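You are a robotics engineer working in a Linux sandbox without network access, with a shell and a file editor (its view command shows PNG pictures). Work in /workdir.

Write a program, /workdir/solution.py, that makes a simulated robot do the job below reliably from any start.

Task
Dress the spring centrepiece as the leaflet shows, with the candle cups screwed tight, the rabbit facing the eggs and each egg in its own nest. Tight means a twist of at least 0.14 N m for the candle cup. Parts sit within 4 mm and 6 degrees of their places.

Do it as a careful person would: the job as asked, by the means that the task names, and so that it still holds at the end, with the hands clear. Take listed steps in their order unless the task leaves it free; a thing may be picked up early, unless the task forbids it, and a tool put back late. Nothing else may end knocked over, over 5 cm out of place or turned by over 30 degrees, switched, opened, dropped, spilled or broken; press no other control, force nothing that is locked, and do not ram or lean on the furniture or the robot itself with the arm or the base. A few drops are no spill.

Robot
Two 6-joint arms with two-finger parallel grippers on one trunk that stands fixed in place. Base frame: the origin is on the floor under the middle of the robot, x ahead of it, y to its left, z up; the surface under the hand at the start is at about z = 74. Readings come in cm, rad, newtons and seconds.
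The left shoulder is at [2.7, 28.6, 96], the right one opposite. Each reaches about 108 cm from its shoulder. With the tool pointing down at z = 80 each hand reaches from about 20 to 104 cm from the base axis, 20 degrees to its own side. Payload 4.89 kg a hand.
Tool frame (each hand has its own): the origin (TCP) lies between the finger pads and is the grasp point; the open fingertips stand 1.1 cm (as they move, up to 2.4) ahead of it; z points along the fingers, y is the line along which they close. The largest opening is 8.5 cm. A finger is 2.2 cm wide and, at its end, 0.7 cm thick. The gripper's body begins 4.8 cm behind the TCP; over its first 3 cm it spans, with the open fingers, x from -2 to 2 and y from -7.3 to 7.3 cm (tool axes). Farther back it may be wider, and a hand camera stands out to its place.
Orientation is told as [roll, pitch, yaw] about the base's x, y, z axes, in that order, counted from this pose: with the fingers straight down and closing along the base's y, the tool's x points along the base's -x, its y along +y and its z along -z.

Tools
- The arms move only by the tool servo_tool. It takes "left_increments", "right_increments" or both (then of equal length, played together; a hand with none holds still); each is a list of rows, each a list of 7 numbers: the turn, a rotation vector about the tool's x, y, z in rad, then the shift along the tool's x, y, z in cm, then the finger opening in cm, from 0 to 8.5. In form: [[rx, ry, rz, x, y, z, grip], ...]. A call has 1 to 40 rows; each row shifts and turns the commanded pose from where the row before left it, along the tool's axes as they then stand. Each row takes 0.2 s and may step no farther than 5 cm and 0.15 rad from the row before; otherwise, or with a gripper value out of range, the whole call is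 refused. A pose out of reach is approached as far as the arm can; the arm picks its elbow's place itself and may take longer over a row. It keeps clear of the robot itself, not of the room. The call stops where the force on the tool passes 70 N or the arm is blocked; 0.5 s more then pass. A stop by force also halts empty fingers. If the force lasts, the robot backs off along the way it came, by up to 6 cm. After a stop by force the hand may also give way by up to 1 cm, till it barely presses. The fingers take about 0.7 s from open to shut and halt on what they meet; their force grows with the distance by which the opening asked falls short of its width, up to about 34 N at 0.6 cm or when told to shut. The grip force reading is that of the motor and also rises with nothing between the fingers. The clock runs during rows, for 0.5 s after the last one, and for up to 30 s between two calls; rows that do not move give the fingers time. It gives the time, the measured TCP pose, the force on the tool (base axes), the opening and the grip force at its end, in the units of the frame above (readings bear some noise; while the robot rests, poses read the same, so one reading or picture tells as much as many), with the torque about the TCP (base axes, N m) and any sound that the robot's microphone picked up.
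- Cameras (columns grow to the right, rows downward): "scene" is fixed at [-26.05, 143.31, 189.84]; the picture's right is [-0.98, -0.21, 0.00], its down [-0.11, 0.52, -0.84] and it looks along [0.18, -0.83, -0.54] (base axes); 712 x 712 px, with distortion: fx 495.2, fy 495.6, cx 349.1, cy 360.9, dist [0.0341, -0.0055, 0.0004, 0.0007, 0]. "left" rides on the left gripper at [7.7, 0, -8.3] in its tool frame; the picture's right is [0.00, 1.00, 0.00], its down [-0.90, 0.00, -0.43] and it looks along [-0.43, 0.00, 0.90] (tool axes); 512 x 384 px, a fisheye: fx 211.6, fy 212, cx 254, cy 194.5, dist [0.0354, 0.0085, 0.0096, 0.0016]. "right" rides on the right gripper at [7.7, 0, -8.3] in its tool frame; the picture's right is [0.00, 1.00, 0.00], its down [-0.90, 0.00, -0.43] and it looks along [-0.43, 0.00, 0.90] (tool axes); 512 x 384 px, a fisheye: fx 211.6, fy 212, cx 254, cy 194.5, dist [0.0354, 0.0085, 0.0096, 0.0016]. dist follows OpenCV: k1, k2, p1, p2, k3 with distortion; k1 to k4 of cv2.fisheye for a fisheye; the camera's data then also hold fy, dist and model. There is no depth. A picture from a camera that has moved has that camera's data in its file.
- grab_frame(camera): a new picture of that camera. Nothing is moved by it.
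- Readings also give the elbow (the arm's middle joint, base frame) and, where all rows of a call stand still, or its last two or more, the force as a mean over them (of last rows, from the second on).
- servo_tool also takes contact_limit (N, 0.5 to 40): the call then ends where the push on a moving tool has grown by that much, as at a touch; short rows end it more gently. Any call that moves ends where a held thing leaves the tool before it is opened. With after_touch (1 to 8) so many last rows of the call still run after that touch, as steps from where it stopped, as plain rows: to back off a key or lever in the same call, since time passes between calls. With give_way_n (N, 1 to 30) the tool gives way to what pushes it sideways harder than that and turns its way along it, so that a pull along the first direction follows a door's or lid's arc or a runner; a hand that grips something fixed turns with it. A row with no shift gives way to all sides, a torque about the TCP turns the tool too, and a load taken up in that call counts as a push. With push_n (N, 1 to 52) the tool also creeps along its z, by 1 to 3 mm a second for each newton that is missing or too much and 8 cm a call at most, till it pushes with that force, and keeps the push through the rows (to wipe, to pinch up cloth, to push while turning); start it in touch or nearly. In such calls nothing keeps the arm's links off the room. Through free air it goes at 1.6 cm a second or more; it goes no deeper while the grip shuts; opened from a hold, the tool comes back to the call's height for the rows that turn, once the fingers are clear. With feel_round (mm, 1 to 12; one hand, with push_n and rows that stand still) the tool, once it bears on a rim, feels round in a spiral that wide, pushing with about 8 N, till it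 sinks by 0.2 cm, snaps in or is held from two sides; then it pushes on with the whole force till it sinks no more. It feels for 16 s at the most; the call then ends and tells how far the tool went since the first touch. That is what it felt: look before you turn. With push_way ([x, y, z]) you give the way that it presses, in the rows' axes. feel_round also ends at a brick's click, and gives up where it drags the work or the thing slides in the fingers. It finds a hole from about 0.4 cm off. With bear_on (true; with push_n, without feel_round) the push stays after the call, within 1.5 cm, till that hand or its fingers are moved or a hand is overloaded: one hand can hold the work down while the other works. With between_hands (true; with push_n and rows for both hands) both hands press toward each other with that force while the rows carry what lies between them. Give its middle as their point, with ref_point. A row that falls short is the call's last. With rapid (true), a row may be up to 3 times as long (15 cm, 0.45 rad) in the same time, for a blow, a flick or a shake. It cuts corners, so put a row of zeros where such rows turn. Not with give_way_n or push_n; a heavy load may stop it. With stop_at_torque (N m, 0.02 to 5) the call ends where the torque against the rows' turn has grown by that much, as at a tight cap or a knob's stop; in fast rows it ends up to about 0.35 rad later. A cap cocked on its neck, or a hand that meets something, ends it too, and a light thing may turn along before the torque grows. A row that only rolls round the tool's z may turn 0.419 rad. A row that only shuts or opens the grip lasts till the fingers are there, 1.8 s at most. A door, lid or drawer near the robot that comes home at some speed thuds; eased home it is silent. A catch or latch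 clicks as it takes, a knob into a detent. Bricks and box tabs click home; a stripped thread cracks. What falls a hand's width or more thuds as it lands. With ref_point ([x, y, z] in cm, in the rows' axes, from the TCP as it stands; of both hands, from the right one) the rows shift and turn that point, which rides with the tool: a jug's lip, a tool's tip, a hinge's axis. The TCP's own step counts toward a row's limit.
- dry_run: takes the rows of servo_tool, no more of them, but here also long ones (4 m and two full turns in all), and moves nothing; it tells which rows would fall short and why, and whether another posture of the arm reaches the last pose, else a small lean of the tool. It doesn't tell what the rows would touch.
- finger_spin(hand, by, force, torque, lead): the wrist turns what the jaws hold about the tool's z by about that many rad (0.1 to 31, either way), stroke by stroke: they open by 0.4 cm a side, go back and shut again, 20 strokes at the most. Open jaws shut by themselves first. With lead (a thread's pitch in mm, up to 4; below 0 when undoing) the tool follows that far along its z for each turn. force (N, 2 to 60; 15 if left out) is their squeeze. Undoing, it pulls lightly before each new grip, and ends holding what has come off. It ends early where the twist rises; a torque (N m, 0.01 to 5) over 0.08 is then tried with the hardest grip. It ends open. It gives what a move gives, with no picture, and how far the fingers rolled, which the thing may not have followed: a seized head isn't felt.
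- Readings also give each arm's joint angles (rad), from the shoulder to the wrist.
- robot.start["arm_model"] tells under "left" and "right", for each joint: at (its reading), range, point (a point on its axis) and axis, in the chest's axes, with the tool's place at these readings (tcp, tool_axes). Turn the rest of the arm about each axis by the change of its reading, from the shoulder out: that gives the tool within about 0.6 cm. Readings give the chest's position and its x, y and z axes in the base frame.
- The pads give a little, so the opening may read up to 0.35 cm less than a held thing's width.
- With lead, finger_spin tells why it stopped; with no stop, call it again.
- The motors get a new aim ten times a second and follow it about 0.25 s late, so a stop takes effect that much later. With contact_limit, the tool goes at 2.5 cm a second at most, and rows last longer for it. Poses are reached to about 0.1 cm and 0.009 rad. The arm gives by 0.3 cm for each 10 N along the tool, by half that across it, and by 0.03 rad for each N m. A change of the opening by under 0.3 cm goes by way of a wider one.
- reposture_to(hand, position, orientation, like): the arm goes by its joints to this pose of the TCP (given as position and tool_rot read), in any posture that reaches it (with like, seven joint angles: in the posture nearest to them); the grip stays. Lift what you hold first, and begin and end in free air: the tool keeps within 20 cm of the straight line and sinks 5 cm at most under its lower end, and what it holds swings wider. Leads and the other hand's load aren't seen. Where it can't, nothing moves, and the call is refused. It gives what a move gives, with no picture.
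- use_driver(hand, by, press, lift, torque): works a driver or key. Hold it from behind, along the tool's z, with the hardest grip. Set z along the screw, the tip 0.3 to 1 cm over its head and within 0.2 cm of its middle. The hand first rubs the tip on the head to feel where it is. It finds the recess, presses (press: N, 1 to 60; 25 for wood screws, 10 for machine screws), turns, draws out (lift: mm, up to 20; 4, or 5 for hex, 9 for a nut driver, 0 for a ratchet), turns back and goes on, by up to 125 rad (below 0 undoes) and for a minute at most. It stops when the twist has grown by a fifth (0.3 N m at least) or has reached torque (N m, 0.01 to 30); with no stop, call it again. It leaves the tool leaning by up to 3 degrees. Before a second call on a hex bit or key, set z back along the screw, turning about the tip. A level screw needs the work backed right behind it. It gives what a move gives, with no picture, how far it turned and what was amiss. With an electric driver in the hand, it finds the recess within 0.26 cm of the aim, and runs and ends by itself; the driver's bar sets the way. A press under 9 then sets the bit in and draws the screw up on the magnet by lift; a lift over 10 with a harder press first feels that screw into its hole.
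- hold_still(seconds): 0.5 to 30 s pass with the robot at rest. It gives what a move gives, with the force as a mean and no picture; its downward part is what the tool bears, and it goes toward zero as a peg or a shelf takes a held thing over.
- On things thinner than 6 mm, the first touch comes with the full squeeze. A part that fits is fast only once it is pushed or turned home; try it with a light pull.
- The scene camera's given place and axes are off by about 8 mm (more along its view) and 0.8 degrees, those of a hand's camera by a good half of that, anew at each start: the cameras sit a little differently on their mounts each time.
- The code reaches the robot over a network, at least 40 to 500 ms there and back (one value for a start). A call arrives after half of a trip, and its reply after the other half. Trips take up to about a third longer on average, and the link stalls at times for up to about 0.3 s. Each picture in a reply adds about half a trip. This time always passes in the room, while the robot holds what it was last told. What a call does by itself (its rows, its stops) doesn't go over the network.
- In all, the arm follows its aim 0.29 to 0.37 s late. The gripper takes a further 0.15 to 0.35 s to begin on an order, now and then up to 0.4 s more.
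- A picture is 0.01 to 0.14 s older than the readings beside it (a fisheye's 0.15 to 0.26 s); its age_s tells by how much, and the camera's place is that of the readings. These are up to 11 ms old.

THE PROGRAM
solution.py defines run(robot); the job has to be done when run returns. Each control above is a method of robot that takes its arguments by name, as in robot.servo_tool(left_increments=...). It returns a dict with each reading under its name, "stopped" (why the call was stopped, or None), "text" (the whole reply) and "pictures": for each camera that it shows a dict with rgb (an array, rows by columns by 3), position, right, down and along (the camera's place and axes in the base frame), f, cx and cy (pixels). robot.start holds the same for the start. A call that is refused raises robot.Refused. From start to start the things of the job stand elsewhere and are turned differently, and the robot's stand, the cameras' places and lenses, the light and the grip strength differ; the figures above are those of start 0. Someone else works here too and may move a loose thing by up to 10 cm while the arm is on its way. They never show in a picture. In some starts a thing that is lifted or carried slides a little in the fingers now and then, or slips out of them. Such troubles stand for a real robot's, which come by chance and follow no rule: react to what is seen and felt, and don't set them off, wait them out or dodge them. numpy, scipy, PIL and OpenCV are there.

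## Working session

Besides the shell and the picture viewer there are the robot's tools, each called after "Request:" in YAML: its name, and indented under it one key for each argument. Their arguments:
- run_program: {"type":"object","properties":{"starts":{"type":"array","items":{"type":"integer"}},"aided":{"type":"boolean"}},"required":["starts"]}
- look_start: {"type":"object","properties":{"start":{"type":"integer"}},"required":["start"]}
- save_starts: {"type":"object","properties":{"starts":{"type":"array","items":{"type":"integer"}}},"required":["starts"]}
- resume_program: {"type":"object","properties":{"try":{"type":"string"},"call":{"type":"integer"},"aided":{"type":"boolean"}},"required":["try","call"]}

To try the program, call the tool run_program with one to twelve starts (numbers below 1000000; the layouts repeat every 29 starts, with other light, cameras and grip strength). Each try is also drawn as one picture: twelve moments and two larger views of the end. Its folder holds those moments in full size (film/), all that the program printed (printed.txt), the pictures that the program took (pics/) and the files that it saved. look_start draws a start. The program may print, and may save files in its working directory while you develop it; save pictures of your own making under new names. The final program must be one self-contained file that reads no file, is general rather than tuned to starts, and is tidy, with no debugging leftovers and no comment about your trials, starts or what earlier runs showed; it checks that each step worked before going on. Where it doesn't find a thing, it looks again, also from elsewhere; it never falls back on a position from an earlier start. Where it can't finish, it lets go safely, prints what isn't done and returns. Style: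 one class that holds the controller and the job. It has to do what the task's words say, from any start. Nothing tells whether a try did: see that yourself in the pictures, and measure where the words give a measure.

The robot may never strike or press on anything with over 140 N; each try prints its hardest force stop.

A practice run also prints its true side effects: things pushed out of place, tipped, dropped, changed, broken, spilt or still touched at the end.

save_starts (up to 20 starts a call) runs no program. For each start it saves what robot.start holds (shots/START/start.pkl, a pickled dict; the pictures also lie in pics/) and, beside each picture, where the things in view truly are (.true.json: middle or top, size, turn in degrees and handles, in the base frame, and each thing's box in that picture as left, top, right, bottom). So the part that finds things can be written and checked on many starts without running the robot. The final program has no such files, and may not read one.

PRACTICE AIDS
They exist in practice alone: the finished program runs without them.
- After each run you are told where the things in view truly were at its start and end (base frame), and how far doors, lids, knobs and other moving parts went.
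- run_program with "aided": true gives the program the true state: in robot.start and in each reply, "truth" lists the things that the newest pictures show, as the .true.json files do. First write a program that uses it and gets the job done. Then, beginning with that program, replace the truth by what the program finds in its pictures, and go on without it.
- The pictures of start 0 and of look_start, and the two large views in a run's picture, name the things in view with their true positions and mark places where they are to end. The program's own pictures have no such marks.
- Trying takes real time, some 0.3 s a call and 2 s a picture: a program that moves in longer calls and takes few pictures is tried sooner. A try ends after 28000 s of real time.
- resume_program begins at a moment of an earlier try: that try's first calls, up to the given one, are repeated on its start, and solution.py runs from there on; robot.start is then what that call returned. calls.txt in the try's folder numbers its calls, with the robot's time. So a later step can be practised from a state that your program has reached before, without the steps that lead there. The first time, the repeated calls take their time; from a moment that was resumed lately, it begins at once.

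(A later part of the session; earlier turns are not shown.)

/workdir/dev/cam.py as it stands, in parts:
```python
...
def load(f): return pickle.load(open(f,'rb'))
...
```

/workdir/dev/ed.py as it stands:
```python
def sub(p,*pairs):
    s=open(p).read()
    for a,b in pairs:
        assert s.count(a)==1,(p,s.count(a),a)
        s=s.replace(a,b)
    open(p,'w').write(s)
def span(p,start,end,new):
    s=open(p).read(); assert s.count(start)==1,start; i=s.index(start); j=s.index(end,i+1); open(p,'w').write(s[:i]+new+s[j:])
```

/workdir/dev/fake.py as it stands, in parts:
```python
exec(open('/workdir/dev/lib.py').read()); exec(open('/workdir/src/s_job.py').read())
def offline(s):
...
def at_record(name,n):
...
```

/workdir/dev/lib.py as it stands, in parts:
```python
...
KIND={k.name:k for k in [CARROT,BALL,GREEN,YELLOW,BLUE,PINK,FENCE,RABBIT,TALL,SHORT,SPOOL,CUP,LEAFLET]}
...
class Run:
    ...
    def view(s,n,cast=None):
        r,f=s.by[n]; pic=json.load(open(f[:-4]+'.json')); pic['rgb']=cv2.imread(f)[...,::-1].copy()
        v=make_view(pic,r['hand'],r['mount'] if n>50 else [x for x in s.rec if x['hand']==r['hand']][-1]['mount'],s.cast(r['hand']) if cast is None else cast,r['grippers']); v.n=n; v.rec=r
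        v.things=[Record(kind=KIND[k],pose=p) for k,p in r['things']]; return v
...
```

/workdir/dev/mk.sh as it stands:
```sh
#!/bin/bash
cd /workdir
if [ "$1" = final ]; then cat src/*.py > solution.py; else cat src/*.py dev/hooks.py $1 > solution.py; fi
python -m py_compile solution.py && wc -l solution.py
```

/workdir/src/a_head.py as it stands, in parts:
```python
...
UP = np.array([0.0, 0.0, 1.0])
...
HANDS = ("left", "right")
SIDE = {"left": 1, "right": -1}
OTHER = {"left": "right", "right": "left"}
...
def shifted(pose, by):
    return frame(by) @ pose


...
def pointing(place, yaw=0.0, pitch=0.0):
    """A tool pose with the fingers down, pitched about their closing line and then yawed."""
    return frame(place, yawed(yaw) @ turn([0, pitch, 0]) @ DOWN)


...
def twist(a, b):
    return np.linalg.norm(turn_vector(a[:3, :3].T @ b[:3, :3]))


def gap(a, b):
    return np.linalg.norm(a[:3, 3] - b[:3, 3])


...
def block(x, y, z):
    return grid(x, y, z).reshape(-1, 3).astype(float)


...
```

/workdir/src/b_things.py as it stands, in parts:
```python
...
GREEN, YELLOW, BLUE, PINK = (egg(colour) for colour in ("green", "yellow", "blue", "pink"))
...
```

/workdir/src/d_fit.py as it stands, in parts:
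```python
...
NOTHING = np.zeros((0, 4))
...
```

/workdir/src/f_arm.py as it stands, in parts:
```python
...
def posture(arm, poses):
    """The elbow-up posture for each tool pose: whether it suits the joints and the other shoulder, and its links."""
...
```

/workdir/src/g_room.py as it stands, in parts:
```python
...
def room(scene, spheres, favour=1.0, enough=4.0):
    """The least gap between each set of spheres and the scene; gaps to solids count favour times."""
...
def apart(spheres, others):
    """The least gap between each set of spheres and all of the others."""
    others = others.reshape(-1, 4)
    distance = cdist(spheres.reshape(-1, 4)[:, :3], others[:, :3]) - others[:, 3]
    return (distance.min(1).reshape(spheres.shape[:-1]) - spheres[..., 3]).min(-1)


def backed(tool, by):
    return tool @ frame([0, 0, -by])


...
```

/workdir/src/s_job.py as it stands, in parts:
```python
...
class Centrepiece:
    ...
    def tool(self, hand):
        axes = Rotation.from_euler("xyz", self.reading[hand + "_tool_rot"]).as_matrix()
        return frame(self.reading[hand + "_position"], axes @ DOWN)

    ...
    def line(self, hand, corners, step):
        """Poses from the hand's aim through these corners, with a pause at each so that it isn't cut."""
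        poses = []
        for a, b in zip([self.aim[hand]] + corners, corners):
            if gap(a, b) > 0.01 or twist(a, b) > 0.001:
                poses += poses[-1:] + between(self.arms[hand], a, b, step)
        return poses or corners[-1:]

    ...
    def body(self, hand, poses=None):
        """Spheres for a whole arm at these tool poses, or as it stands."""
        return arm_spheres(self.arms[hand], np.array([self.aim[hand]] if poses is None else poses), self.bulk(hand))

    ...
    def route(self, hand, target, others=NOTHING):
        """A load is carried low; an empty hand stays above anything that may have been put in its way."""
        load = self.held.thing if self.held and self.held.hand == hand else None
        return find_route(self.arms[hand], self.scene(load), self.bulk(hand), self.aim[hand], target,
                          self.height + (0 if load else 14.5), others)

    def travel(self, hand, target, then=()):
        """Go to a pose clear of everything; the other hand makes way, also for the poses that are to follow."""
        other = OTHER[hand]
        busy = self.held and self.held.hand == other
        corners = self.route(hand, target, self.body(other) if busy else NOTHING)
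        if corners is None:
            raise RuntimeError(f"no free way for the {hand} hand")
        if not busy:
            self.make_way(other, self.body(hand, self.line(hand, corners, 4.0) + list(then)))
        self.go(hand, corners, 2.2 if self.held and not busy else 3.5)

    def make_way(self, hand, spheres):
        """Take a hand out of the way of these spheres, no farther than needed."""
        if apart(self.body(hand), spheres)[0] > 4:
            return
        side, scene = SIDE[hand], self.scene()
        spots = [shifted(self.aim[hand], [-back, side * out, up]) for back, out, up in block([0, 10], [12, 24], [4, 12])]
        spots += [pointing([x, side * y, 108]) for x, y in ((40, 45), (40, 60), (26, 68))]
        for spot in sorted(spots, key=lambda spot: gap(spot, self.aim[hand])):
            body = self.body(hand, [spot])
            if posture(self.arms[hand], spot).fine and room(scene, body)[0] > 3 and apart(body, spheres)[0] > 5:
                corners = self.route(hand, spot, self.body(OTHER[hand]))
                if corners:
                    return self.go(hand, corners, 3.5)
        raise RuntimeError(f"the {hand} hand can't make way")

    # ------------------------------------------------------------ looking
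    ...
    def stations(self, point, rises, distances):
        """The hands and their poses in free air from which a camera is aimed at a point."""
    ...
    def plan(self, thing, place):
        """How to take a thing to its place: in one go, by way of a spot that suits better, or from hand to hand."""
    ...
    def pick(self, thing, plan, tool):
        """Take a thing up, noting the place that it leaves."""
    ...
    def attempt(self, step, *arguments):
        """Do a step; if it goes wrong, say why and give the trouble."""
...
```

```bash
cd /workdir && cat > dev/t2.py <<'E'
exec(open('/workdir/dev/fake.py').read())
R=Run('029_start3'); c=at_record('029_start3',70); views=[R.view(67),R.view(70)]
point=np.array([56.26,-8.4,77.]); point[:2]=[55.2,-9.4]
for h in HANDS: print(h,c.aim[h][:3,3],c.aim[h][:3,2])
options=c.stations(point,(0.95,1.2),(28,))
hand,pose=max(options,key=lambda option:min([25]+[gap(option[1]@c.mounts[option[0]],v.pose) for v in views])-.15*gap(option[1],c.aim[option[0]])-2*twist(option[1],c.aim[option[0]]))
print(hand,pose[:3,3],pose[:3,2])
corners=c.route(hand,pose); sp=c.body(hand,c.line(hand,corners,4.)); o=OTHER[hand]
print('apart now',apart(c.body(o),c.body(hand)),apart(c.body(o),sp))
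side,scene=SIDE[o],c.scene()
spots=[shifted(c.aim[o],[-b,side*out,up]) for b,out,up in block([0,10],[12,24],[4,12])]+[pointing([x,side*y,108]) for x,y in((40,45),(40,60),(26,68))]
for s in spots:
    b=c.body(o,[s]); print(s[:3,3],posture(c.arms[o],s).fine,room(scene,b),apart(b,sp),c.route(o,s,c.body(hand)) is not None,c.route(o,s) is not None)
E
python dev/t2.py; grep -l "make way\|no free way" runs/*/log.txt | while read f; do echo $f $(grep -c "make way\|no free way" $f); done
```

```text
left [48.39 -7.92 92.34] [ 0.17 -0.05 -0.99]
right [ 50.14 -14.31  79.6 ] [ 0.68  0.67 -0.29]
left [ 55.57 -16.42  92.41] [ 0.    0.17 -0.99]
apart now [4.01] [0.96]
[ 50.14 -26.31  83.6 ] False [-4.31] [6.25] False False
[ 50.14 -26.31  91.6 ] False [1.72] [4.15] False False
[ 50.14 -38.31  83.6 ] False [2.62] [15.42] False False
[ 50.14 -38.31  91.6 ] False [4.] [10.79] False False
[ 40.14 -26.31  83.6 ] False [-7.16] [12.03] False False
[ 40.14 -26.31  91.6 ] False [0.54] [9.3] False False
[ 40.14 -38.31  83.6 ] False [4.] [20.57] False False
[ 40.14 -38.31  91.6 ] False [4.] [15.79] False False
[ 40. -45. 108.] True [4.] [16.41] False True
[ 40. -60. 108.] True [4.] [22.76] False True
[ 26. -68. 108.] True [4.] [17.31] False False
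runs/016_start9/log.txt 60
runs/021_start28/log.txt 1
runs/023_start66/log.txt 4
runs/023_start69/log.txt 2
runs/029_start3/log.txt 1
```

```bash
cd /workdir && for f in 021_start28 023_start66 023_start69; do echo == $f; grep -B3 "make way\|no free way" runs/$f/log.txt | cut -c1-200; done; python - <<'E'
exec(open('dev/ed.py').read())
span('src/s_job.py','    def travel(self','        side, scene = SIDE[hand], self.scene()','''    def travel(self, hand, target, then=()):
        """Go to a pose clear of everything; the other hand makes way, also for the poses that are to follow."""
        other = OTHER[hand]
        busy = self.held and self.held.hand == other
        for _ in range(2):
            corners = self.route(hand, target, self.body(other) if busy else NOTHING)
            if corners is None:
                raise RuntimeError(f"no free way for the {hand} hand")
            if busy or self.make_way(other, self.body(hand, self.line(hand, corners, 4.0) + list(then))):
                return self.go(hand, corners, 2.2 if self.held and not busy else 3.5)
            # The other hand may be hemmed in by this one, which then has to give it room to rise.
            self.make_way(hand, self.body(other, [shifted(self.aim[other], up * UP) for up in (0, 6, 12)]))
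        raise RuntimeError(f"the {other} hand can't make way")

    def make_way(self, hand, spheres):
        """Take a hand out of the way of these spheres, no farther than needed; tells whether it is."""
        if apart(self.body(hand), spheres)[0] > 4:
            return True
''')
sub('src/s_job.py',('''                    return self.go(hand, corners, 3.5)
        raise RuntimeError(f"the {hand} hand can't make way")''','''                    self.go(hand, corners, 3.5)
                    return True
        return False'''))
E
cat >> dev/t2.py <<'E'
def go(h,cs,step): print('GO',h,[x[:3,3] for x in cs]); c.aim[h]=cs[-1]
c.go=go; c.travel(hand,pose)
E
python dev/t2.py | tail -4
```

```text
== 021_start28
[583 1607]   held 0.90/1.0 [0.14 0.1  0.08] [ 2.3 -4.4 -0. ] bed [-0.  0.] 
[584 1612]   lower True [ 0.   -0.01  0.01] [0.2, 0.1, 0.6]
[589 1617] PLAN pink egg [ 55.94 -17.52  74.04] lean 0 left  [-6.6   9.39  1.7 ] cost 1.4 tilt 0 0 room 2.0 1.0 cpu 352
[589 1617] TROUBLE fill RuntimeError("the right hand can't make way")
== 023_start66
[636 1658]   held 0.80/1.0 [-0.05  0.02 -0.13] [-0.  0.  0.] bed [ 0. -0.] 
[637 1663]   lower True [ 0.02  0.05 -0.1 ] [1.3, 0.3, -0.5]
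[642 1667] PLAN pink egg [43.45 38.82 75.82] lean 95 left RELAY [-16.19  40.53   0.  ] cost 10.0 tilt 50 45 room 0.7 2.0 cpu 320
[642 1667] TROUBLE fill RuntimeError('no free way for the left hand')
[642 1667] PLAN pink egg [43.45 38.82 75.82] lean 95 left RELAY [-16.19  40.53   0.  ] cost 12.1 tilt 50 45 room 0.5 2.0 cpu 324
[642 1667] TROUBLE fill RuntimeError('no free way for the left hand')
[642 1667] PLAN pink egg [43.45 38.82 75.82] lean 95 left RELAY [-16.19  40.53   0.  ] cost 14.0 tilt 50 45 room 0.7 2.0 cpu 327
[642 1667] TROUBLE fill RuntimeError('no free way for the left hand')
[642 1667] PLAN pink egg [43.45 38.82 75.82] lean 95 left RELAY [-16.19  40.53   0.  ] cost 16.1 tilt 50 45 room 0.5 2.0 cpu 338
[642 1667] TROUBLE fill RuntimeError('no free way for the left hand')
== 023_start69
[291 823] PLAN boxwood ball [108.99 -35.33  74.18] lean 75 right  [ 3.49 14.9   1.  ] cost 4.3 tilt 40 35 room 1.1 1.5 cpu 136
[294 838]   near 0.59 [-0.12  0.04  0.28] [-2.2 -5.4 -0. ] 
[297 846]   width 3.69 3.69
[297 846] TROUBLE fill RuntimeError('no free way for the right hand')
[297 846] TROUBLE put_back RuntimeError('no free way for the right hand')
[ 26. -68. 108.] True [4.] [17.31] False False
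GO left [array([48.39, -7.92, 92.34]), array([48.39,  4.08, 96.34]), array([48.39,  4.08, 96.34])]
GO right [array([ 50.14, -14.31, 109.52]), array([ 40.  , -45.  , 109.52]), array([ 40., -45., 108.])]
GO left [array([48.39,  4.08, 96.34]), array([ 55.57, -16.42,  92.41]), array([ 55.57, -16.42,  92.41])]
```

```bash
cd /workdir && cat > dev/t2.py <<'E'
exec(open('/workdir/dev/fake.py').read())
def init(s,name): s.rec=pickle.load(open(f'runs/{name}/records.pkl','rb'))
def view(s,n):
    r=[r for r in s.rec if r['n']<=n][-1]; return Record(rec=r,things=[Record(kind=KIND[k],pose=p) for k,p in r['things']])
Run.__init__=init; Run.view=view
for name,n in (('023_start66',642),('021_start28',589)):
    c=at_record(name,n)
    def go(h,cs,step): print('GO',h,[x[:3,3] for x in cs]); c.aim[h]=cs[-1]
    c.go=go
    for h in HANDS: print(h,c.aim[h][:3,3],c.aim[h][:3,2],posture(c.arms[h],c.aim[h]).fine)
    t=[t for t in c.things if t.kind is PINK][0]; p=c.plan(t,[p for p in c.places if p.kind is PINK][0]); print(p.hand,p.cost,p.pick.tool[:3,3],p.pick.tool[:3,2])
    c.grip[p.hand]=p.hold.opening
    print(c.attempt(c.travel,p.hand,backed(p.pick.tool,7),[p.pick.tool]))
E
python dev/t2.py; grep -A12 "no free way" runs/023_start66/log.txt | tail -12 | cut -c1-200
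```

```text
left [46.49 40.73 84.4 ] [-0.15 -0.08 -0.99] True
right [36.76 22.53 91.79] [ 0.27  0.47 -0.84] True
left 10.66161595676455 [45.55 40.07 77.19] [-0.15 -0.09 -0.99]
GO left [array([46.49, 40.73, 88.48]), array([46.58, 40.67, 88.48]), array([46.58, 40.67, 84.09])]
None
left [54.19 -9.94 90.25] [ 0.1  -0.36 -0.93] True
right [ 49.1  -21.47  79.69] [ 0.78  0.46 -0.42] False
right 1.2353168783415103 [ 56.   -17.51  77.8 ] [ 0. -0. -1.]
GO left [array([54.19, -9.94, 90.25]), array([54.19,  2.06, 94.25]), array([54.19,  2.06, 94.25])]
GO right [array([ 49.1 , -21.47, 108.04]), array([ 56.  , -17.51, 108.04]), array([ 56.  , -17.51,  84.8 ])]
None
[642 1667] DROP by laying short candle left 5.680291370606816 [48.88  1.09 75.98]
[646 1700]   near 0.74 [-0.01  0.03 -0.  ] [-0.  0.  0.] 
[649 1708]   width 3.98 3.98
[655 1724]   held 0.78/1.3 [ 0.15 -0.02  0.03] [ 0.  0. -0.] bed [ 0. -0.] 
[656 1728]   lower True [-0.13 -0.03  0.09] [0.9, -0.5, -0.4]
[658 1732]   lose short candle [48.76  1.06 76.07]
[669 1751] SEARCH short candle [45.38  1.98 76.98] (array([45.45,  2.76, 75.94]), 91)
[672 1765] WICK short candle top 0.0662 looked
[676 1777] WICK short candle bottom 0.0137 looked
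[676 1777] PLAN short candle [48.83  1.85 76.02] lean 91 right  [ 2.4  -7.8   4.67] cost 6.1 tilt 34 57 room 2.0 1.3 cpu 356
[680 1792]   near 0.73 [ 0.26 -0.01  0.02] [ 0.5  1.7 -0. ] 
[683 1800]   width 3.97 3.97
```

```bash
cd /workdir && dev/mk.sh
```

```text
1903 solution.py
```

Request:
run_program:
  starts: [137,160,161,163,164,165,173,175,176,181,182,186]

```text
start 137: the program ran to its end; ended at 1254 s after 527 calls; force stops 0; side effects: none; picture: runs/030_start137/film.png
truly, at the start (base frame, cm): moss bed middle [74.7, -5.7, 76.0], turned -91.0 degrees; picket fence middle [64.4, 21.1, 78.7], turned -90.0 degrees; picket fence middle [69.9, 21.1, 78.7], turned -90.0 degrees; picket fence middle [75.4, 21.1, 78.7], turned -90.0 degrees; wooden carrot middle [62.9, -28.5, 78.5], turned -91.0 degrees; boxwood ball middle [84.8, -34.0, 75.8], turned 155.0 degrees; wooden carrot middle [68.1, -28.6, 78.5], turned -91.0 degrees; boxwood ball middle [59.2, -43.4, 75.8], turned 63.0 degrees; wooden carrot middle [73.3, -28.7, 78.5], turned -91.0 degrees; boxwood ball middle [70.3, -51.7, 75.8], turned -74.0 degrees; wooden carrot middle [78.5, -28.9, 78.5], turned -91.0 degrees; boxwood ball middle [84.9, -43.4, 75.8], turned 107.0 degrees; wooden egg middle [56.9, -16.1, 76.4], turned 85.0 degrees; wooden egg middle [55.7, -26.0, 76.4], turned -116.0 degrees; wooden egg middle [60.1, -54.4, 76.4], turned -99.0 degrees; wooden egg middle [55.5, -33.4, 76.4], turned 59.0 degrees
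truly, at the end (base frame, cm): moss bed middle [74.4, -5.7, 76.0], turned -90.0 degrees; picket fence middle [82.2, -16.8, 78.9], turned -90.0 degrees; picket fence middle [82.3, -5.8, 78.9], turned -90.0 degrees; picket fence middle [82.3, 5.2, 78.9], turned -90.0 degrees; wooden carrot middle [72.5, 6.5, 78.7], turned -92.0 degrees; boxwood ball middle [68.2, 9.4, 78.8], turned -173.0 degrees; wooden carrot middle [71.7, 0.6, 78.7], turned -92.0 degrees; boxwood ball middle [78.2, 9.3, 78.8], turned 104.0 degrees; wooden carrot middle [71.6, -12.0, 78.7], turned -92.0 degrees; boxwood ball middle [78.0, -20.4, 78.8], turned 120.0 degrees; wooden carrot middle [72.3, -17.8, 78.7], turned -77.0 degrees; boxwood ball middle [67.9, -20.5, 78.8], turned 59.0 degrees; wooden egg middle [68.0, 3.7, 78.1], turned 160.0 degrees; wooden egg middle [68.0, -2.5, 78.1], turned -86.0 degrees; wooden egg middle [67.6, -8.7, 78.1], turned -86.0 degrees; wooden egg middle [67.8, -15.0, 78.1], turned 149.0 degrees
The centrepiece is dressed.
[527 1254] cpu 53 mem 483

start 160: the program ran to its end; ended at 1295 s after 486 calls; force stops 0; side effects: none; picture: runs/030_start160/film.png
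truly, at the start (base frame, cm): moss bed middle [69.2, -8.4, 76.0], turned -88.0 degrees; picket fence middle [67.4, 19.4, 78.7], turned -78.0 degrees; picket fence middle [72.8, 20.6, 78.7], turned -78.0 degrees; picket fence middle [78.2, 21.7, 78.7], turned -78.0 degrees; wooden carrot middle [59.5, -31.0, 78.5], turned -90.0 degrees; boxwood ball middle [52.3, -23.1, 75.8], turned 65.0 degrees; wooden carrot middle [64.7, -31.0, 78.5], turned -90.0 degrees; boxwood ball middle [57.0, -47.0, 75.8], turned 49.0 degrees; wooden carrot middle [69.9, -31.0, 78.5], turned -90.0 degrees; boxwood ball middle [80.5, -44.0, 75.8], turned -71.0 degrees; wooden carrot middle [75.1, -31.0, 78.5], turned -90.0 degrees; boxwood ball middle [50.7, -34.9, 75.8], turned -148.0 degrees; wooden egg middle [65.0, -52.4, 76.4], turned -93.0 degrees; wooden egg middle [50.8, -14.8, 76.4], turned -26.0 degrees; wooden egg middle [55.0, -55.9, 76.4], turned -40.0 degrees; wooden egg middle [50.2, -6.8, 76.4], turned 141.0 degrees
truly, at the end (base frame, cm): moss bed middle [69.1, -8.4, 76.0], turned -88.0 degrees; picket fence middle [77.4, -19.2, 78.9], turned -88.0 degrees; picket fence middle [76.9, -8.1, 78.9], turned -88.0 degrees; picket fence middle [76.6, 2.9, 78.9], turned -88.0 degrees; wooden carrot middle [66.8, 3.7, 78.7], turned -89.0 degrees; boxwood ball middle [72.3, 6.7, 78.8], turned 122.0 degrees; wooden carrot middle [66.1, -2.1, 78.7], turned -89.0 degrees; boxwood ball middle [62.2, 6.5, 78.8], turned 116.0 degrees; wooden carrot middle [66.6, -14.7, 78.7], turned -89.0 degrees; boxwood ball middle [62.9, -23.5, 78.8], turned 106.0 degrees; wooden carrot middle [67.5, -20.6, 78.7], turned -73.0 degrees; boxwood ball middle [73.1, -23.1, 78.8], turned 62.0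 degrees; wooden egg middle [62.2, 0.8, 78.1], turned 29.0 degrees; wooden egg middle [62.4, -5.4, 78.1], turned -10.0 degrees; wooden egg middle [62.5, -11.7, 78.1], turned -11.0 degrees; wooden egg middle [62.8, -17.8, 78.1], turned -157.0 degrees
Trouble: the tall candle slipped out of the fingers.
The centrepiece is dressed.
[486 1295] cpu 48 mem 517

start 161: the program ran to its end; ended at 1077 s after 457 calls; force stops 0; side effects: none; picture: runs/030_start161/film.png
truly, at the start (base frame, cm): moss bed middle [61.9, 3.1, 76.0], turned -91.0 degrees; picket fence middle [59.8, 30.5, 78.7], turned -94.0 degrees; picket fence middle [65.2, 30.1, 78.7], turned -94.0 degrees; picket fence middle [70.7, 29.8, 78.7], turned -94.0 degrees; wooden carrot middle [55.4, -20.5, 78.5], turned -92.0 degrees; boxwood ball middle [42.7, -22.0, 75.8], turned -176.0 degrees; wooden carrot middle [60.6, -20.6, 78.5], turned -92.0 degrees; boxwood ball middle [50.7, -42.6, 75.8], turned -127.0 degrees; wooden carrot middle [65.8, -20.8, 78.5], turned -92.0 degrees; boxwood ball middle [85.3, -24.3, 75.8], turned -44.0 degrees; wooden carrot middle [71.0, -20.9, 78.5], turned -92.0 degrees; boxwood ball middle [75.1, -35.9, 75.8], turned 162.0 degrees; wooden egg middle [63.4, -42.7, 76.4], turned 88.0 degrees; wooden egg middle [43.9, -4.9, 76.4], turned 141.0 degrees; wooden egg middle [62.3, -33.4, 76.4], turned -34.0 degrees; wooden egg middle [47.7, -30.3, 76.4], turned 85.0 degrees
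truly, at the end (base frame, cm): moss bed middle [61.9, 3.1, 76.0], turned -91.0 degrees; picket fence middle [69.5, -8.0, 78.9], turned 89.0 degrees; picket fence middle [69.7, 2.9, 78.9], turned 89.0 degrees; picket fence middle [69.9, 14.0, 78.9], turned 89.0 degrees; wooden carrot middle [60.1, 15.4, 78.7], turned -108.0 degrees; boxwood ball middle [65.7, 17.9, 78.8], turned 119.0 degrees; wooden carrot middle [59.2, 9.3, 78.7], turned -107.0 degrees; boxwood ball middle [54.9, -11.7, 78.8], turned -165.0 degrees; wooden carrot middle [59.0, -3.0, 78.7], turned -93.0 degrees; boxwood ball middle [65.2, -12.1, 78.8], turned 59.0 degrees; wooden carrot middle [59.6, -9.1, 78.7], turned -78.0 degrees; boxwood ball middle [55.6, 18.1, 78.8], turned 149.0 degrees; wooden egg middle [55.6, 12.6, 78.1], turned -168.0 degrees; wooden egg middle [55.3, 6.2, 78.1], turned 139.0 degrees; wooden egg middle [55.3, 0.0, 78.1], turned -36.0 degrees; wooden egg middle [55.1, -6.1, 78.1], turned 174.0 degrees
The centrepiece is dressed.
[457 1077] cpu 47 mem 521

start 163: the program ran to its end; ended at 1184 s after 480 calls; force stops 0; side effects: none; picture: runs/030_start163/film.png
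truly, at the start (base frame, cm): moss bed middle [60.8, -2.0, 76.0], turned -90.0 degrees; picket fence middle [65.0, 27.1, 78.7], turned -88.0 degrees; picket fence middle [70.5, 27.2, 78.7], turned -88.0 degrees; picket fence middle [76.0, 27.4, 78.7], turned -88.0 degrees; wooden carrot middle [54.0, -25.8, 78.5], turned -87.0 degrees; boxwood ball middle [42.5, -36.1, 75.8], turned -7.0 degrees; wooden carrot middle [59.2, -25.5, 78.5], turned -87.0 degrees; boxwood ball middle [44.8, -45.5, 75.8], turned -68.0 degrees; wooden carrot middle [64.4, -25.3, 78.5], turned -87.0 degrees; boxwood ball middle [69.4, -41.3, 75.8], turned -144.0 degrees; wooden carrot middle [69.6, -25.0, 78.5], turned -87.0 degrees; boxwood ball middle [56.9, -46.8, 75.8], turned 91.0 degrees; wooden egg middle [45.0, -11.1, 76.4], turned -100.0 degrees; wooden egg middle [44.4, 1.6, 76.4], turned -9.0 degrees; wooden egg middle [47.4, -25.5, 76.4], turned 127.0 degrees; wooden egg middle [74.7, -13.2, 76.4], turned -33.0 degrees
truly, at the end (base frame, cm): moss bed middle [60.7, -2.1, 76.0], turned -90.0 degrees; picket fence middle [68.6, -13.1, 78.9], turned -90.0 degrees; picket fence middle [68.7, -2.1, 78.9], turned -90.0 degrees; picket fence middle [68.7, 8.9, 78.9], turned -90.0 degrees; wooden carrot middle [58.8, 10.1, 78.7], turned -87.0 degrees; boxwood ball middle [64.2, 12.8, 78.8], turned 120.0 degrees; wooden carrot middle [57.9, 4.2, 78.7], turned -87.0 degrees; boxwood ball middle [54.1, -16.8, 78.8], turned 45.0 degrees; wooden carrot middle [58.0, -8.4, 78.7], turned -87.0 degrees; boxwood ball middle [54.1, 12.8, 78.8], turned 134.0 degrees; wooden carrot middle [58.7, -14.2, 78.7], turned -72.0 degrees; boxwood ball middle [64.3, -17.2, 78.8], turned 60.0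 degrees; wooden egg middle [54.1, 7.4, 78.1], turned -41.0 degrees; wooden egg middle [54.1, 0.9, 78.1], turned 20.0 degrees; wooden egg middle [54.3, -5.3, 78.1], turned 127.0 degrees; wooden egg middle [54.1, -11.5, 78.1], turned 43.0 degrees
The centrepiece is dressed.
[480 1184] cpu 48 mem 540

start 164: the program ran to its end; ended at 1179 s after 502 calls; force stops 0; side effects: none; picture: runs/030_start164/film.png
truly, at the start (base frame, cm): moss bed middle [77.1, -11.2, 76.0], turned -90.0 degrees; picket fence middle [77.2, 17.8, 78.7], turned -88.0 degrees; picket fence middle [82.7, 18.0, 78.7], turned -88.0 degrees; picket fence middle [88.2, 18.2, 78.7], turned -88.0 degrees; wooden carrot middle [70.9, -35.7, 78.5], turned -83.0 degrees; boxwood ball middle [66.2, -57.0, 75.8], turned 16.0 degrees; wooden carrot middle [76.1, -35.1, 78.5], turned -83.0 degrees; boxwood ball middle [98.0, -39.6, 75.8], turned 29.0 degrees; wooden carrot middle [81.3, -34.4, 78.5], turned -83.0 degrees; boxwood ball middle [68.0, -46.8, 75.8], turned -74.0 degrees; wooden carrot middle [86.4, -33.7, 78.5], turned -83.0 degrees; boxwood ball middle [81.1, -53.2, 75.8], turned -53.0 degrees; wooden egg middle [58.6, -42.8, 76.4], turned 172.0 degrees; wooden egg middle [61.2, -28.7, 76.4], turned 119.0 degrees; wooden egg middle [63.5, -35.4, 76.4], turned 99.0 degrees; wooden egg middle [60.8, -5.4, 76.4], turned 146.0 degrees
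truly, at the end (base frame, cm): moss bed middle [77.0, -11.2, 76.0], turned -90.0 degrees; picket fence middle [84.8, -22.2, 78.9], turned -91.0 degrees; picket fence middle [85.1, -0.2, 78.9], turned -90.0 degrees; picket fence middle [84.9, -11.3, 78.9], turned -90.0 degrees; wooden carrot middle [75.1, 1.0, 78.7], turned -82.0 degrees; boxwood ball middle [70.7, 3.8, 78.8], turned 120.0 degrees; wooden carrot middle [74.3, -5.0, 78.7], turned -82.0 degrees; boxwood ball middle [70.3, -26.0, 78.8], turned 118.0 degrees; wooden carrot middle [74.2, -17.5, 78.7], turned -82.0 degrees; boxwood ball middle [80.4, -26.1, 78.8], turned 61.0 degrees; wooden carrot middle [75.0, -23.4, 78.7], turned -68.0 degrees; boxwood ball middle [80.6, 3.6, 78.8], turned 126.0 degrees; wooden egg middle [70.3, -1.7, 78.1], turned -82.0 degrees; wooden egg middle [70.6, -8.0, 78.1], turned 149.0 degrees; wooden egg middle [70.3, -14.2, 78.1], turned 97.0 degrees; wooden egg middle [70.4, -20.5, 78.1], turned -139.0 degrees
The centrepiece is dressed.
[502 1178] cpu 46 mem 504

start 165: the program ran to its end; ended at 1081 s after 508 calls; force stops 0; side effects: none; picture: runs/030_start165/film.png
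truly, at the start (base frame, cm): moss bed middle [67.2, -7.6, 76.0], turned -90.0 degrees; picket fence middle [73.0, 20.8, 78.7], turned -89.0 degrees; picket fence middle [78.5, 20.9, 78.7], turned -89.0 degrees; picket fence middle [84.0, 21.1, 78.7], turned -89.0 degrees; wooden carrot middle [64.5, -31.0, 78.5], turned -90.0 degrees; boxwood ball middle [74.9, -46.3, 75.8], turned 26.0 degrees; wooden carrot middle [69.7, -31.0, 78.5], turned -90.0 degrees; boxwood ball middle [89.2, -36.8, 75.8], turned 128.0 degrees; wooden carrot middle [74.9, -31.0, 78.5], turned -90.0 degrees; boxwood ball middle [68.3, -43.5, 75.8], turned 91.0 degrees; wooden carrot middle [80.1, -31.0, 78.5], turned -90.0 degrees; boxwood ball middle [54.4, -32.2, 75.8], turned 100.0 degrees; wooden egg middle [54.4, -45.8, 76.4], turned 155.0 degrees; wooden egg middle [52.1, -7.3, 76.4], turned -38.0 degrees; wooden egg middle [65.7, -48.8, 76.4], turned -141.0 degrees; wooden egg middle [83.1, -24.2, 76.4], turned -114.0 degrees
truly, at the end (base frame, cm): moss bed middle [67.2, -7.7, 76.0], turned -90.0 degrees; picket fence middle [75.1, -18.6, 78.9], turned -90.0 degrees; picket fence middle [75.1, -7.6, 78.9], turned -90.0 degrees; picket fence middle [75.1, 3.3, 78.9], turned -90.0 degrees; wooden carrot middle [65.3, 4.5, 78.7], turned -90.0 degrees; boxwood ball middle [70.6, -22.5, 78.8], turned 35.0 degrees; wooden carrot middle [64.4, -1.4, 78.7], turned -91.0 degrees; boxwood ball middle [60.6, -22.6, 78.8], turned 37.0 degrees; wooden carrot middle [64.4, -13.8, 78.7], turned -91.0 degrees; boxwood ball middle [60.7, 7.2, 78.8], turned 153.0 degrees; wooden carrot middle [65.1, -19.8, 78.7], turned -76.0 degrees; boxwood ball middle [71.0, 7.3, 78.8], turned 120.0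 degrees; wooden egg middle [60.7, 1.9, 78.1], turned -101.0 degrees; wooden egg middle [60.6, -4.4, 78.1], turned -38.0 degrees; wooden egg middle [60.6, -10.7, 78.1], turned -126.0 degrees; wooden egg middle [60.7, -17.0, 78.1], turned -24.0 degrees
The centrepiece is dressed.
[508 1082] cpu 52 mem 528

start 173: the program ran to its end; ended at 2452 s after 1104 calls; force stops 1, the hardest at 96 N; side effects: none; picture: runs/030_start173/film.png
truly, at the start (base frame, cm): moss bed middle [72.2, -10.6, 76.0], turned -93.0 degrees; picket fence middle [66.7, 17.2, 78.7], turned -92.0 degrees; picket fence middle [72.2, 17.0, 78.7], turned -92.0 degrees; picket fence middle [77.7, 16.9, 78.7], turned -92.0 degrees; wooden carrot middle [60.4, -39.6, 78.5], turned -70.0 degrees; boxwood ball middle [74.9, -44.9, 76.3], turned -41.0 degrees; wooden carrot middle [65.3, -37.9, 78.5], turned -70.0 degrees; boxwood ball middle [90.3, -34.9, 75.8], turned -179.0 degrees; wooden carrot middle [70.2, -36.1, 78.5], turned -70.0 degrees; boxwood ball middle [79.4, -39.4, 76.9], turned -2.0 degrees; wooden carrot middle [75.1, -34.4, 78.5], turned -70.0 degrees; boxwood ball middle [48.6, -34.0, 75.8], turned 91.0 degrees; wooden egg middle [49.9, -39.5, 76.4], turned 3.0 degrees; wooden egg middle [49.9, -50.6, 76.4], turned -132.0 degrees; wooden egg middle [55.2, -24.7, 76.4], turned 79.0 degrees; wooden egg middle [55.4, -18.5, 76.4], turned -47.0 degrees
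truly, at the end (base frame, cm): moss bed middle [57.1, 11.7, 76.0], turned -54.0 degrees; picket fence middle [69.9, 7.5, 78.9], turned 126.0 degrees; picket fence middle [63.6, 16.4, 78.9], turned 126.0 degrees; picket fence middle [57.2, 25.3, 78.9], turned 125.0 degrees; wooden carrot middle [47.0, 20.3, 77.7], turned 119.0 degrees; boxwood ball middle [60.3, -4.0, 78.8], turned -114.0 degrees; wooden carrot middle [51.2, 15.1, 78.7], turned -26.0 degrees; boxwood ball middle [42.8, 20.0, 78.8], turned -125.0 degrees; wooden carrot middle [58.5, 5.0, 78.7], turned -29.0 degrees; boxwood ball middle [60.2, 17.7, 80.0], turned 56.0 degrees; wooden carrot middle [62.7, 0.6, 78.7], turned -20.0 degrees; boxwood ball middle [68.7, 1.6, 78.8], turned 96.0 degrees; wooden egg middle [46.3, 16.1, 77.7], turned 71.0 degrees; wooden egg middle [49.4, 10.2, 77.8], turned -90.0 degrees; wooden egg middle [53.5, 5.5, 78.1], turned 116.0 degrees; wooden egg middle [57.3, 0.1, 78.1], turned 62.0 degrees
Trouble: the fingers missed the candle cup.
Trouble: the bed isn't where it was.
Trouble: the left hand didn't get where it was sent (it fell short).
Trouble: the bed isn't where it was.
Trouble: the candle cup didn't go into its place.
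Trouble: no grasp takes the candle cup to its place.
Trouble: the boxwood ball doesn't sit right.
Trouble: the boxwood ball has slid too far in the fingers.
Trouble: the boxwood ball has slid too far in the fingers.
Trouble: the candle cup slipped out of the fingers.
Trouble: the candle cup slipped out of the fingers.
Trouble: the left hand didn't get where it was sent (it fell short).
Trouble: the left hand didn't get where it was sent (stopped in row 17 (left hand): the force on the tool passed its limit at 96 N (the readings are from after the stop); the commanded pose is now the measured one).
Trouble: the fingers missed the candle cup.
Trouble: the fingers missed the candle cup.
limit
[1104 2451] cpu 280 mem 541

start 175: the program ran to its end; ended at 1150 s after 524 calls; force stops 0; side effects: none; picture: runs/030_start175/film.png
truly, at the start (base frame, cm): moss bed middle [60.7, 3.9, 76.0], turned -92.0 degrees; picket fence middle [61.9, 34.1, 78.7], turned -83.0 degrees; picket fence middle [67.4, 34.8, 78.7], turned -83.0 degrees; picket fence middle [72.8, 35.4, 78.7], turned -83.0 degrees; wooden carrot middle [54.1, -19.8, 78.5], turned -100.0 degrees; boxwood ball middle [65.7, -40.6, 75.8], turned 141.0 degrees; wooden carrot middle [59.2, -20.7, 78.5], turned -100.0 degrees; boxwood ball middle [42.7, -18.9, 75.8], turned -15.0 degrees; wooden carrot middle [64.4, -21.6, 78.5], turned -100.0 degrees; boxwood ball middle [80.0, -28.0, 75.8], turned 113.0 degrees; wooden carrot middle [69.5, -22.5, 78.5], turned -100.0 degrees; boxwood ball middle [74.9, -20.3, 75.8], turned -172.0 degrees; wooden egg middle [44.6, -27.0, 76.4], turned 99.0 degrees; wooden egg middle [44.2, -1.7, 76.4], turned 167.0 degrees; wooden egg middle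 [50.7, -41.9, 76.4], turned -119.0 degrees; wooden egg middle [45.5, -8.2, 76.4], turned -89.0 degrees
truly, at the end (base frame, cm): moss bed middle [60.6, 3.9, 76.0], turned -91.0 degrees; picket fence middle [68.3, -7.3, 78.9], turned -92.0 degrees; picket fence middle [68.5, 3.6, 78.9], turned -91.0 degrees; picket fence middle [68.8, 14.7, 78.9], turned -91.0 degrees; wooden carrot middle [59.0, 16.1, 78.7], turned -62.0 degrees; boxwood ball middle [64.6, 18.9, 78.8], turned 121.0 degrees; wooden carrot middle [58.0, 10.3, 78.7], turned -99.0 degrees; boxwood ball middle [53.6, -11.0, 78.8], turned -166.0 degrees; wooden carrot middle [57.7, -2.3, 78.7], turned -102.0 degrees; boxwood ball middle [54.4, 18.9, 78.8], turned 122.0 degrees; wooden carrot middle [58.3, -8.3, 78.7], turned -87.0 degrees; boxwood ball middle [63.7, -11.2, 78.8], turned 133.0 degrees; wooden egg middle [54.3, 13.4, 78.1], turned -172.0 degrees; wooden egg middle [54.2, 7.1, 78.1], turned -166.0 degrees; wooden egg middle [54.0, 1.1, 78.1], turned -107.0 degrees; wooden egg middle [53.9, -5.5, 78.1], turned -31.0 degrees
Trouble: the fingers missed the candle cup.
Trouble: the fingers missed the boxwood ball.
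The centrepiece is dressed.
[524 1150] cpu 54 mem 514

start 176: the program ran to its end; ended at 1384 s after 574 calls; force stops 0; side effects: none; picture: runs/030_start176/film.png
truly, at the start (base frame, cm): moss bed middle [60.8, -7.0, 76.0], turned -90.0 degrees; picket fence middle [55.6, 20.7, 78.7], turned -94.0 degrees; picket fence middle [61.1, 20.3, 78.7], turned -94.0 degrees; picket fence middle [66.6, 19.8, 78.7], turned -94.0 degrees; wooden carrot middle [56.2, -32.5, 78.5], turned -90.0 degrees; boxwood ball middle [56.2, -38.5, 78.6], turned -90.0 degrees; wooden carrot middle [61.4, -32.5, 78.5], turned -90.0 degrees; boxwood ball middle [74.1, -47.6, 75.8], turned 133.0 degrees; wooden carrot middle [66.6, -32.5, 78.5], turned -90.0 degrees; boxwood ball middle [45.8, -43.9, 75.8], turned -126.0 degrees; wooden carrot middle [71.8, -32.5, 78.5], turned -90.0 degrees; boxwood ball middle [75.0, -22.4, 75.8], turned 161.0 degrees; wooden egg middle [43.6, -10.4, 76.4], turned -10.0 degrees; wooden egg middle [54.3, -46.2, 76.4], turned 141.0 degrees; wooden egg middle [45.7, -30.0, 76.4], turned -172.0 degrees; wooden egg middle [45.1, 0.5, 76.4], turned 86.0 degrees
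truly, at the end (base frame, cm): moss bed middle [60.6, -6.9, 76.0], turned -90.0 degrees; picket fence middle [68.6, -7.0, 78.9], turned -90.0 degrees; picket fence middle [68.5, -17.9, 78.9], turned -90.0 degrees; picket fence middle [68.6, 4.0, 78.9], turned -90.0 degrees; wooden carrot middle [58.8, 5.3, 78.7], turned -45.0 degrees; boxwood ball middle [64.4, 7.8, 78.8], turned -45.0 degrees; wooden carrot middle [57.9, -0.6, 78.7], turned -90.0 degrees; boxwood ball middle [64.0, -21.9, 78.8], turned 136.0 degrees; wooden carrot middle [57.8, -13.1, 78.7], turned -91.0 degrees; boxwood ball middle [54.1, 8.0, 78.8], turned 14.0 degrees; wooden carrot middle [58.5, -19.1, 78.7], turned -75.0 degrees; boxwood ball middle [54.0, -21.8, 78.8], turned 60.0 degrees; wooden egg middle [54.0, 2.4, 78.1], turned 48.0 degrees; wooden egg middle [54.1, -3.6, 78.1], turned -174.0 degrees; wooden egg middle [53.9, -9.9, 78.1], turned 180.0 degrees; wooden egg middle [54.2, -16.3, 78.1], turned 144.0 degrees
Trouble: the boxwood ball didn't go into its place.
Trouble: the fingers missed the boxwood ball.
The centrepiece is dressed.
[574 1384] cpu 59 mem 560

start 181: the program ran to its end; ended at 1160 s after 472 calls; force stops 0; side effects: none; picture: runs/030_start181/film.png
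truly, at the start (base frame, cm): moss bed middle [69.8, -7.6, 76.0], turned -90.0 degrees; picket fence middle [59.2, 25.1, 78.7], turned -86.0 degrees; picket fence middle [64.7, 25.5, 78.7], turned -86.0 degrees; picket fence middle [70.2, 25.8, 78.7], turned -86.0 degrees; wooden carrot middle [64.1, -30.6, 78.5], turned -88.0 degrees; boxwood ball middle [64.3, -36.6, 78.6], turned -88.0 degrees; wooden carrot middle [69.3, -30.5, 78.5], turned -88.0 degrees; boxwood ball middle [94.6, -39.8, 75.8], turned 104.0 degrees; wooden carrot middle [74.5, -30.3, 78.5], turned -88.0 degrees; boxwood ball middle [78.4, -39.6, 76.6], turned 12.0 degrees; wooden carrot middle [79.7, -30.2, 78.5], turned -88.0 degrees; boxwood ball middle [59.1, -52.7, 75.8], turned 1.0 degrees; wooden egg middle [66.1, -48.6, 76.4], turned -75.0 degrees; wooden egg middle [52.6, -40.3, 76.4], turned -104.0 degrees; wooden egg middle [53.3, -29.6, 76.4], turned 98.0 degrees; wooden egg middle [54.6, -13.7, 76.4], turned -16.0 degrees
truly, at the end (base frame, cm): moss bed middle [69.7, -7.6, 76.0], turned -90.0 degrees; picket fence middle [77.6, -18.6, 78.9], turned -90.0 degrees; picket fence middle [77.6, -7.7, 78.9], turned -90.0 degrees; picket fence middle [77.6, 3.4, 78.9], turned -90.0 degrees; wooden carrot middle [67.0, -1.4, 78.7], turned -44.0 degrees; boxwood ball middle [73.2, 7.4, 78.8], turned -44.0 degrees; wooden carrot middle [67.7, 4.6, 78.7], turned -88.0 degrees; boxwood ball middle [63.0, -22.4, 78.8], turned 121.0 degrees; wooden carrot middle [66.8, -13.8, 78.7], turned -88.0 degrees; boxwood ball middle [63.1, 7.3, 78.8], turned 148.0 degrees; wooden carrot middle [67.6, -19.7, 78.7], turned -73.0 degrees; boxwood ball middle [73.2, -22.5, 78.8], turned 60.0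 degrees; wooden egg middle [63.0, 1.8, 78.1], turned 29.0 degrees; wooden egg middle [63.1, -4.7, 78.1], turned -60.0 degrees; wooden egg middle [63.0, -10.6, 78.1], turned 105.0 degrees; wooden egg middle [63.1, -16.9, 78.1], turned 58.0 degrees
The centrepiece is dressed.
[472 1160] cpu 45 mem 513

start 182: the program ran to its end; ended at 1164 s after 512 calls; force stops 0; side effects: none; picture: runs/030_start182/film.png
truly, at the start (base frame, cm): moss bed middle [64.0, -1.4, 76.0], turned -87.0 degrees; picket fence middle [58.8, 26.2, 78.7], turned -92.0 degrees; picket fence middle [64.3, 26.0, 78.7], turned -92.0 degrees; picket fence middle [69.8, 25.8, 78.7], turned -92.0 degrees; wooden carrot middle [54.5, -26.0, 78.5], turned -90.0 degrees; boxwood ball middle [82.4, -28.5, 75.8], turned -174.0 degrees; wooden carrot middle [59.7, -26.0, 78.5], turned -90.0 degrees; boxwood ball middle [57.9, -35.8, 75.8], turned 76.0 degrees; wooden carrot middle [64.9, -26.0, 78.5], turned -90.0 degrees; boxwood ball middle [79.0, -40.8, 75.8], turned 99.0 degrees; wooden carrot middle [70.1, -26.0, 78.5], turned -90.0 degrees; boxwood ball middle [62.3, -44.8, 75.8], turned 133.0 degrees; wooden egg middle [48.4, -35.9, 76.4], turned -47.0 degrees; wooden egg middle [47.6, -46.0, 76.4], turned 90.0 degrees; wooden egg middle [45.2, -20.9, 76.4], turned -120.0 degrees; wooden egg middle [45.7, 8.5, 76.4], turned -127.0 degrees
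truly, at the end (base frame, cm): moss bed middle [64.0, -1.4, 76.0], turned -87.0 degrees; picket fence middle [72.5, -11.9, 78.9], turned -87.0 degrees; picket fence middle [71.9, -1.0, 78.9], turned -87.0 degrees; picket fence middle [71.2, 10.0, 78.9], turned -87.0 degrees; wooden carrot middle [61.3, 10.7, 78.7], turned -87.0 degrees; boxwood ball middle [68.3, -16.0, 78.8], turned -13.0 degrees; wooden carrot middle [60.8, 4.7, 78.7], turned -87.0 degrees; boxwood ball middle [56.3, 13.0, 78.8], turned 67.0 degrees; wooden carrot middle [61.6, -7.8, 78.7], turned -87.0 degrees; boxwood ball middle [58.2, -16.6, 78.8], turned -146.0 degrees; wooden carrot middle [62.7, -13.7, 78.7], turned -72.0 degrees; boxwood ball middle [66.8, 13.7, 78.8], turned 123.0 degrees; wooden egg middle [56.9, 7.7, 78.1], turned 61.0 degrees; wooden egg middle [57.3, 1.3, 78.1], turned 153.0 degrees; wooden egg middle [57.5, -4.9, 78.1], turned -132.0 degrees; wooden egg middle [57.9, -11.2, 78.1], turned -169.0 degrees
The centrepiece is dressed.
[512 1164] cpu 53 mem 518

start 186: the program ran to its end; ended at 1150 s after 523 calls; force stops 0; side effects: none; picture: runs/030_start186/film.png
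truly, at the start (base frame, cm): moss bed middle [68.8, -1.0, 76.0], turned -93.0 degrees; picket fence middle [71.2, 26.1, 78.7], turned -91.0 degrees; picket fence middle [76.7, 25.9, 78.7], turned -91.0 degrees; picket fence middle [82.2, 25.8, 78.7], turned -91.0 degrees; wooden carrot middle [63.5, -24.8, 78.5], turned -91.0 degrees; boxwood ball middle [62.0, -44.3, 75.8], turned -151.0 degrees; wooden carrot middle [68.7, -24.9, 78.5], turned -91.0 degrees; boxwood ball middle [84.5, -6.5, 75.8], turned 169.0 degrees; wooden carrot middle [73.9, -25.1, 78.5], turned -91.0 degrees; boxwood ball middle [83.2, -30.0, 77.2], turned 99.0 degrees; wooden carrot middle [79.1, -25.2, 78.5], turned -91.0 degrees; boxwood ball middle [90.5, -36.7, 75.8], turned 97.0 degrees; wooden egg middle [50.7, -17.8, 76.4], turned 68.0 degrees; wooden egg middle [70.5, -42.3, 76.4], turned 41.0 degrees; wooden egg middle [77.1, -40.5, 76.4], turned 68.0 degrees; wooden egg middle [52.4, -6.7, 76.4], turned 2.0 degrees
truly, at the end (base frame, cm): moss bed middle [68.8, -1.0, 76.0], turned -93.0 degrees; picket fence middle [76.2, -12.3, 78.9], turned -93.0 degrees; picket fence middle [76.6, -1.4, 78.9], turned -93.0 degrees; picket fence middle [77.2, 9.6, 78.9], turned -93.0 degrees; wooden carrot middle [67.4, 11.4, 78.7], turned -94.0 degrees; boxwood ball middle [72.9, 13.7, 78.8], turned 117.0 degrees; wooden carrot middle [66.3, 5.4, 78.7], turned -94.0 degrees; boxwood ball middle [62.9, 14.2, 78.8], turned 72.0 degrees; wooden carrot middle [65.8, -7.0, 78.7], turned -94.0 degrees; boxwood ball middle [61.3, -15.7, 78.8], turned 130.0 degrees; wooden carrot middle [66.2, -13.0, 78.7], turned -79.0 degrees; boxwood ball middle [71.6, -16.0, 78.8], turned -16.0 degrees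; wooden egg middle [62.7, 8.8, 78.1], turned 139.0 degrees; wooden egg middle [62.4, 2.5, 78.1], turned 82.0 degrees; wooden egg middle [62.0, -3.8, 78.1], turned 78.0 degrees; wooden egg middle [61.7, -9.9, 78.1], turned 60.0 degrees
The centrepiece is dressed.
[523 1150] cpu 47 mem 504
```

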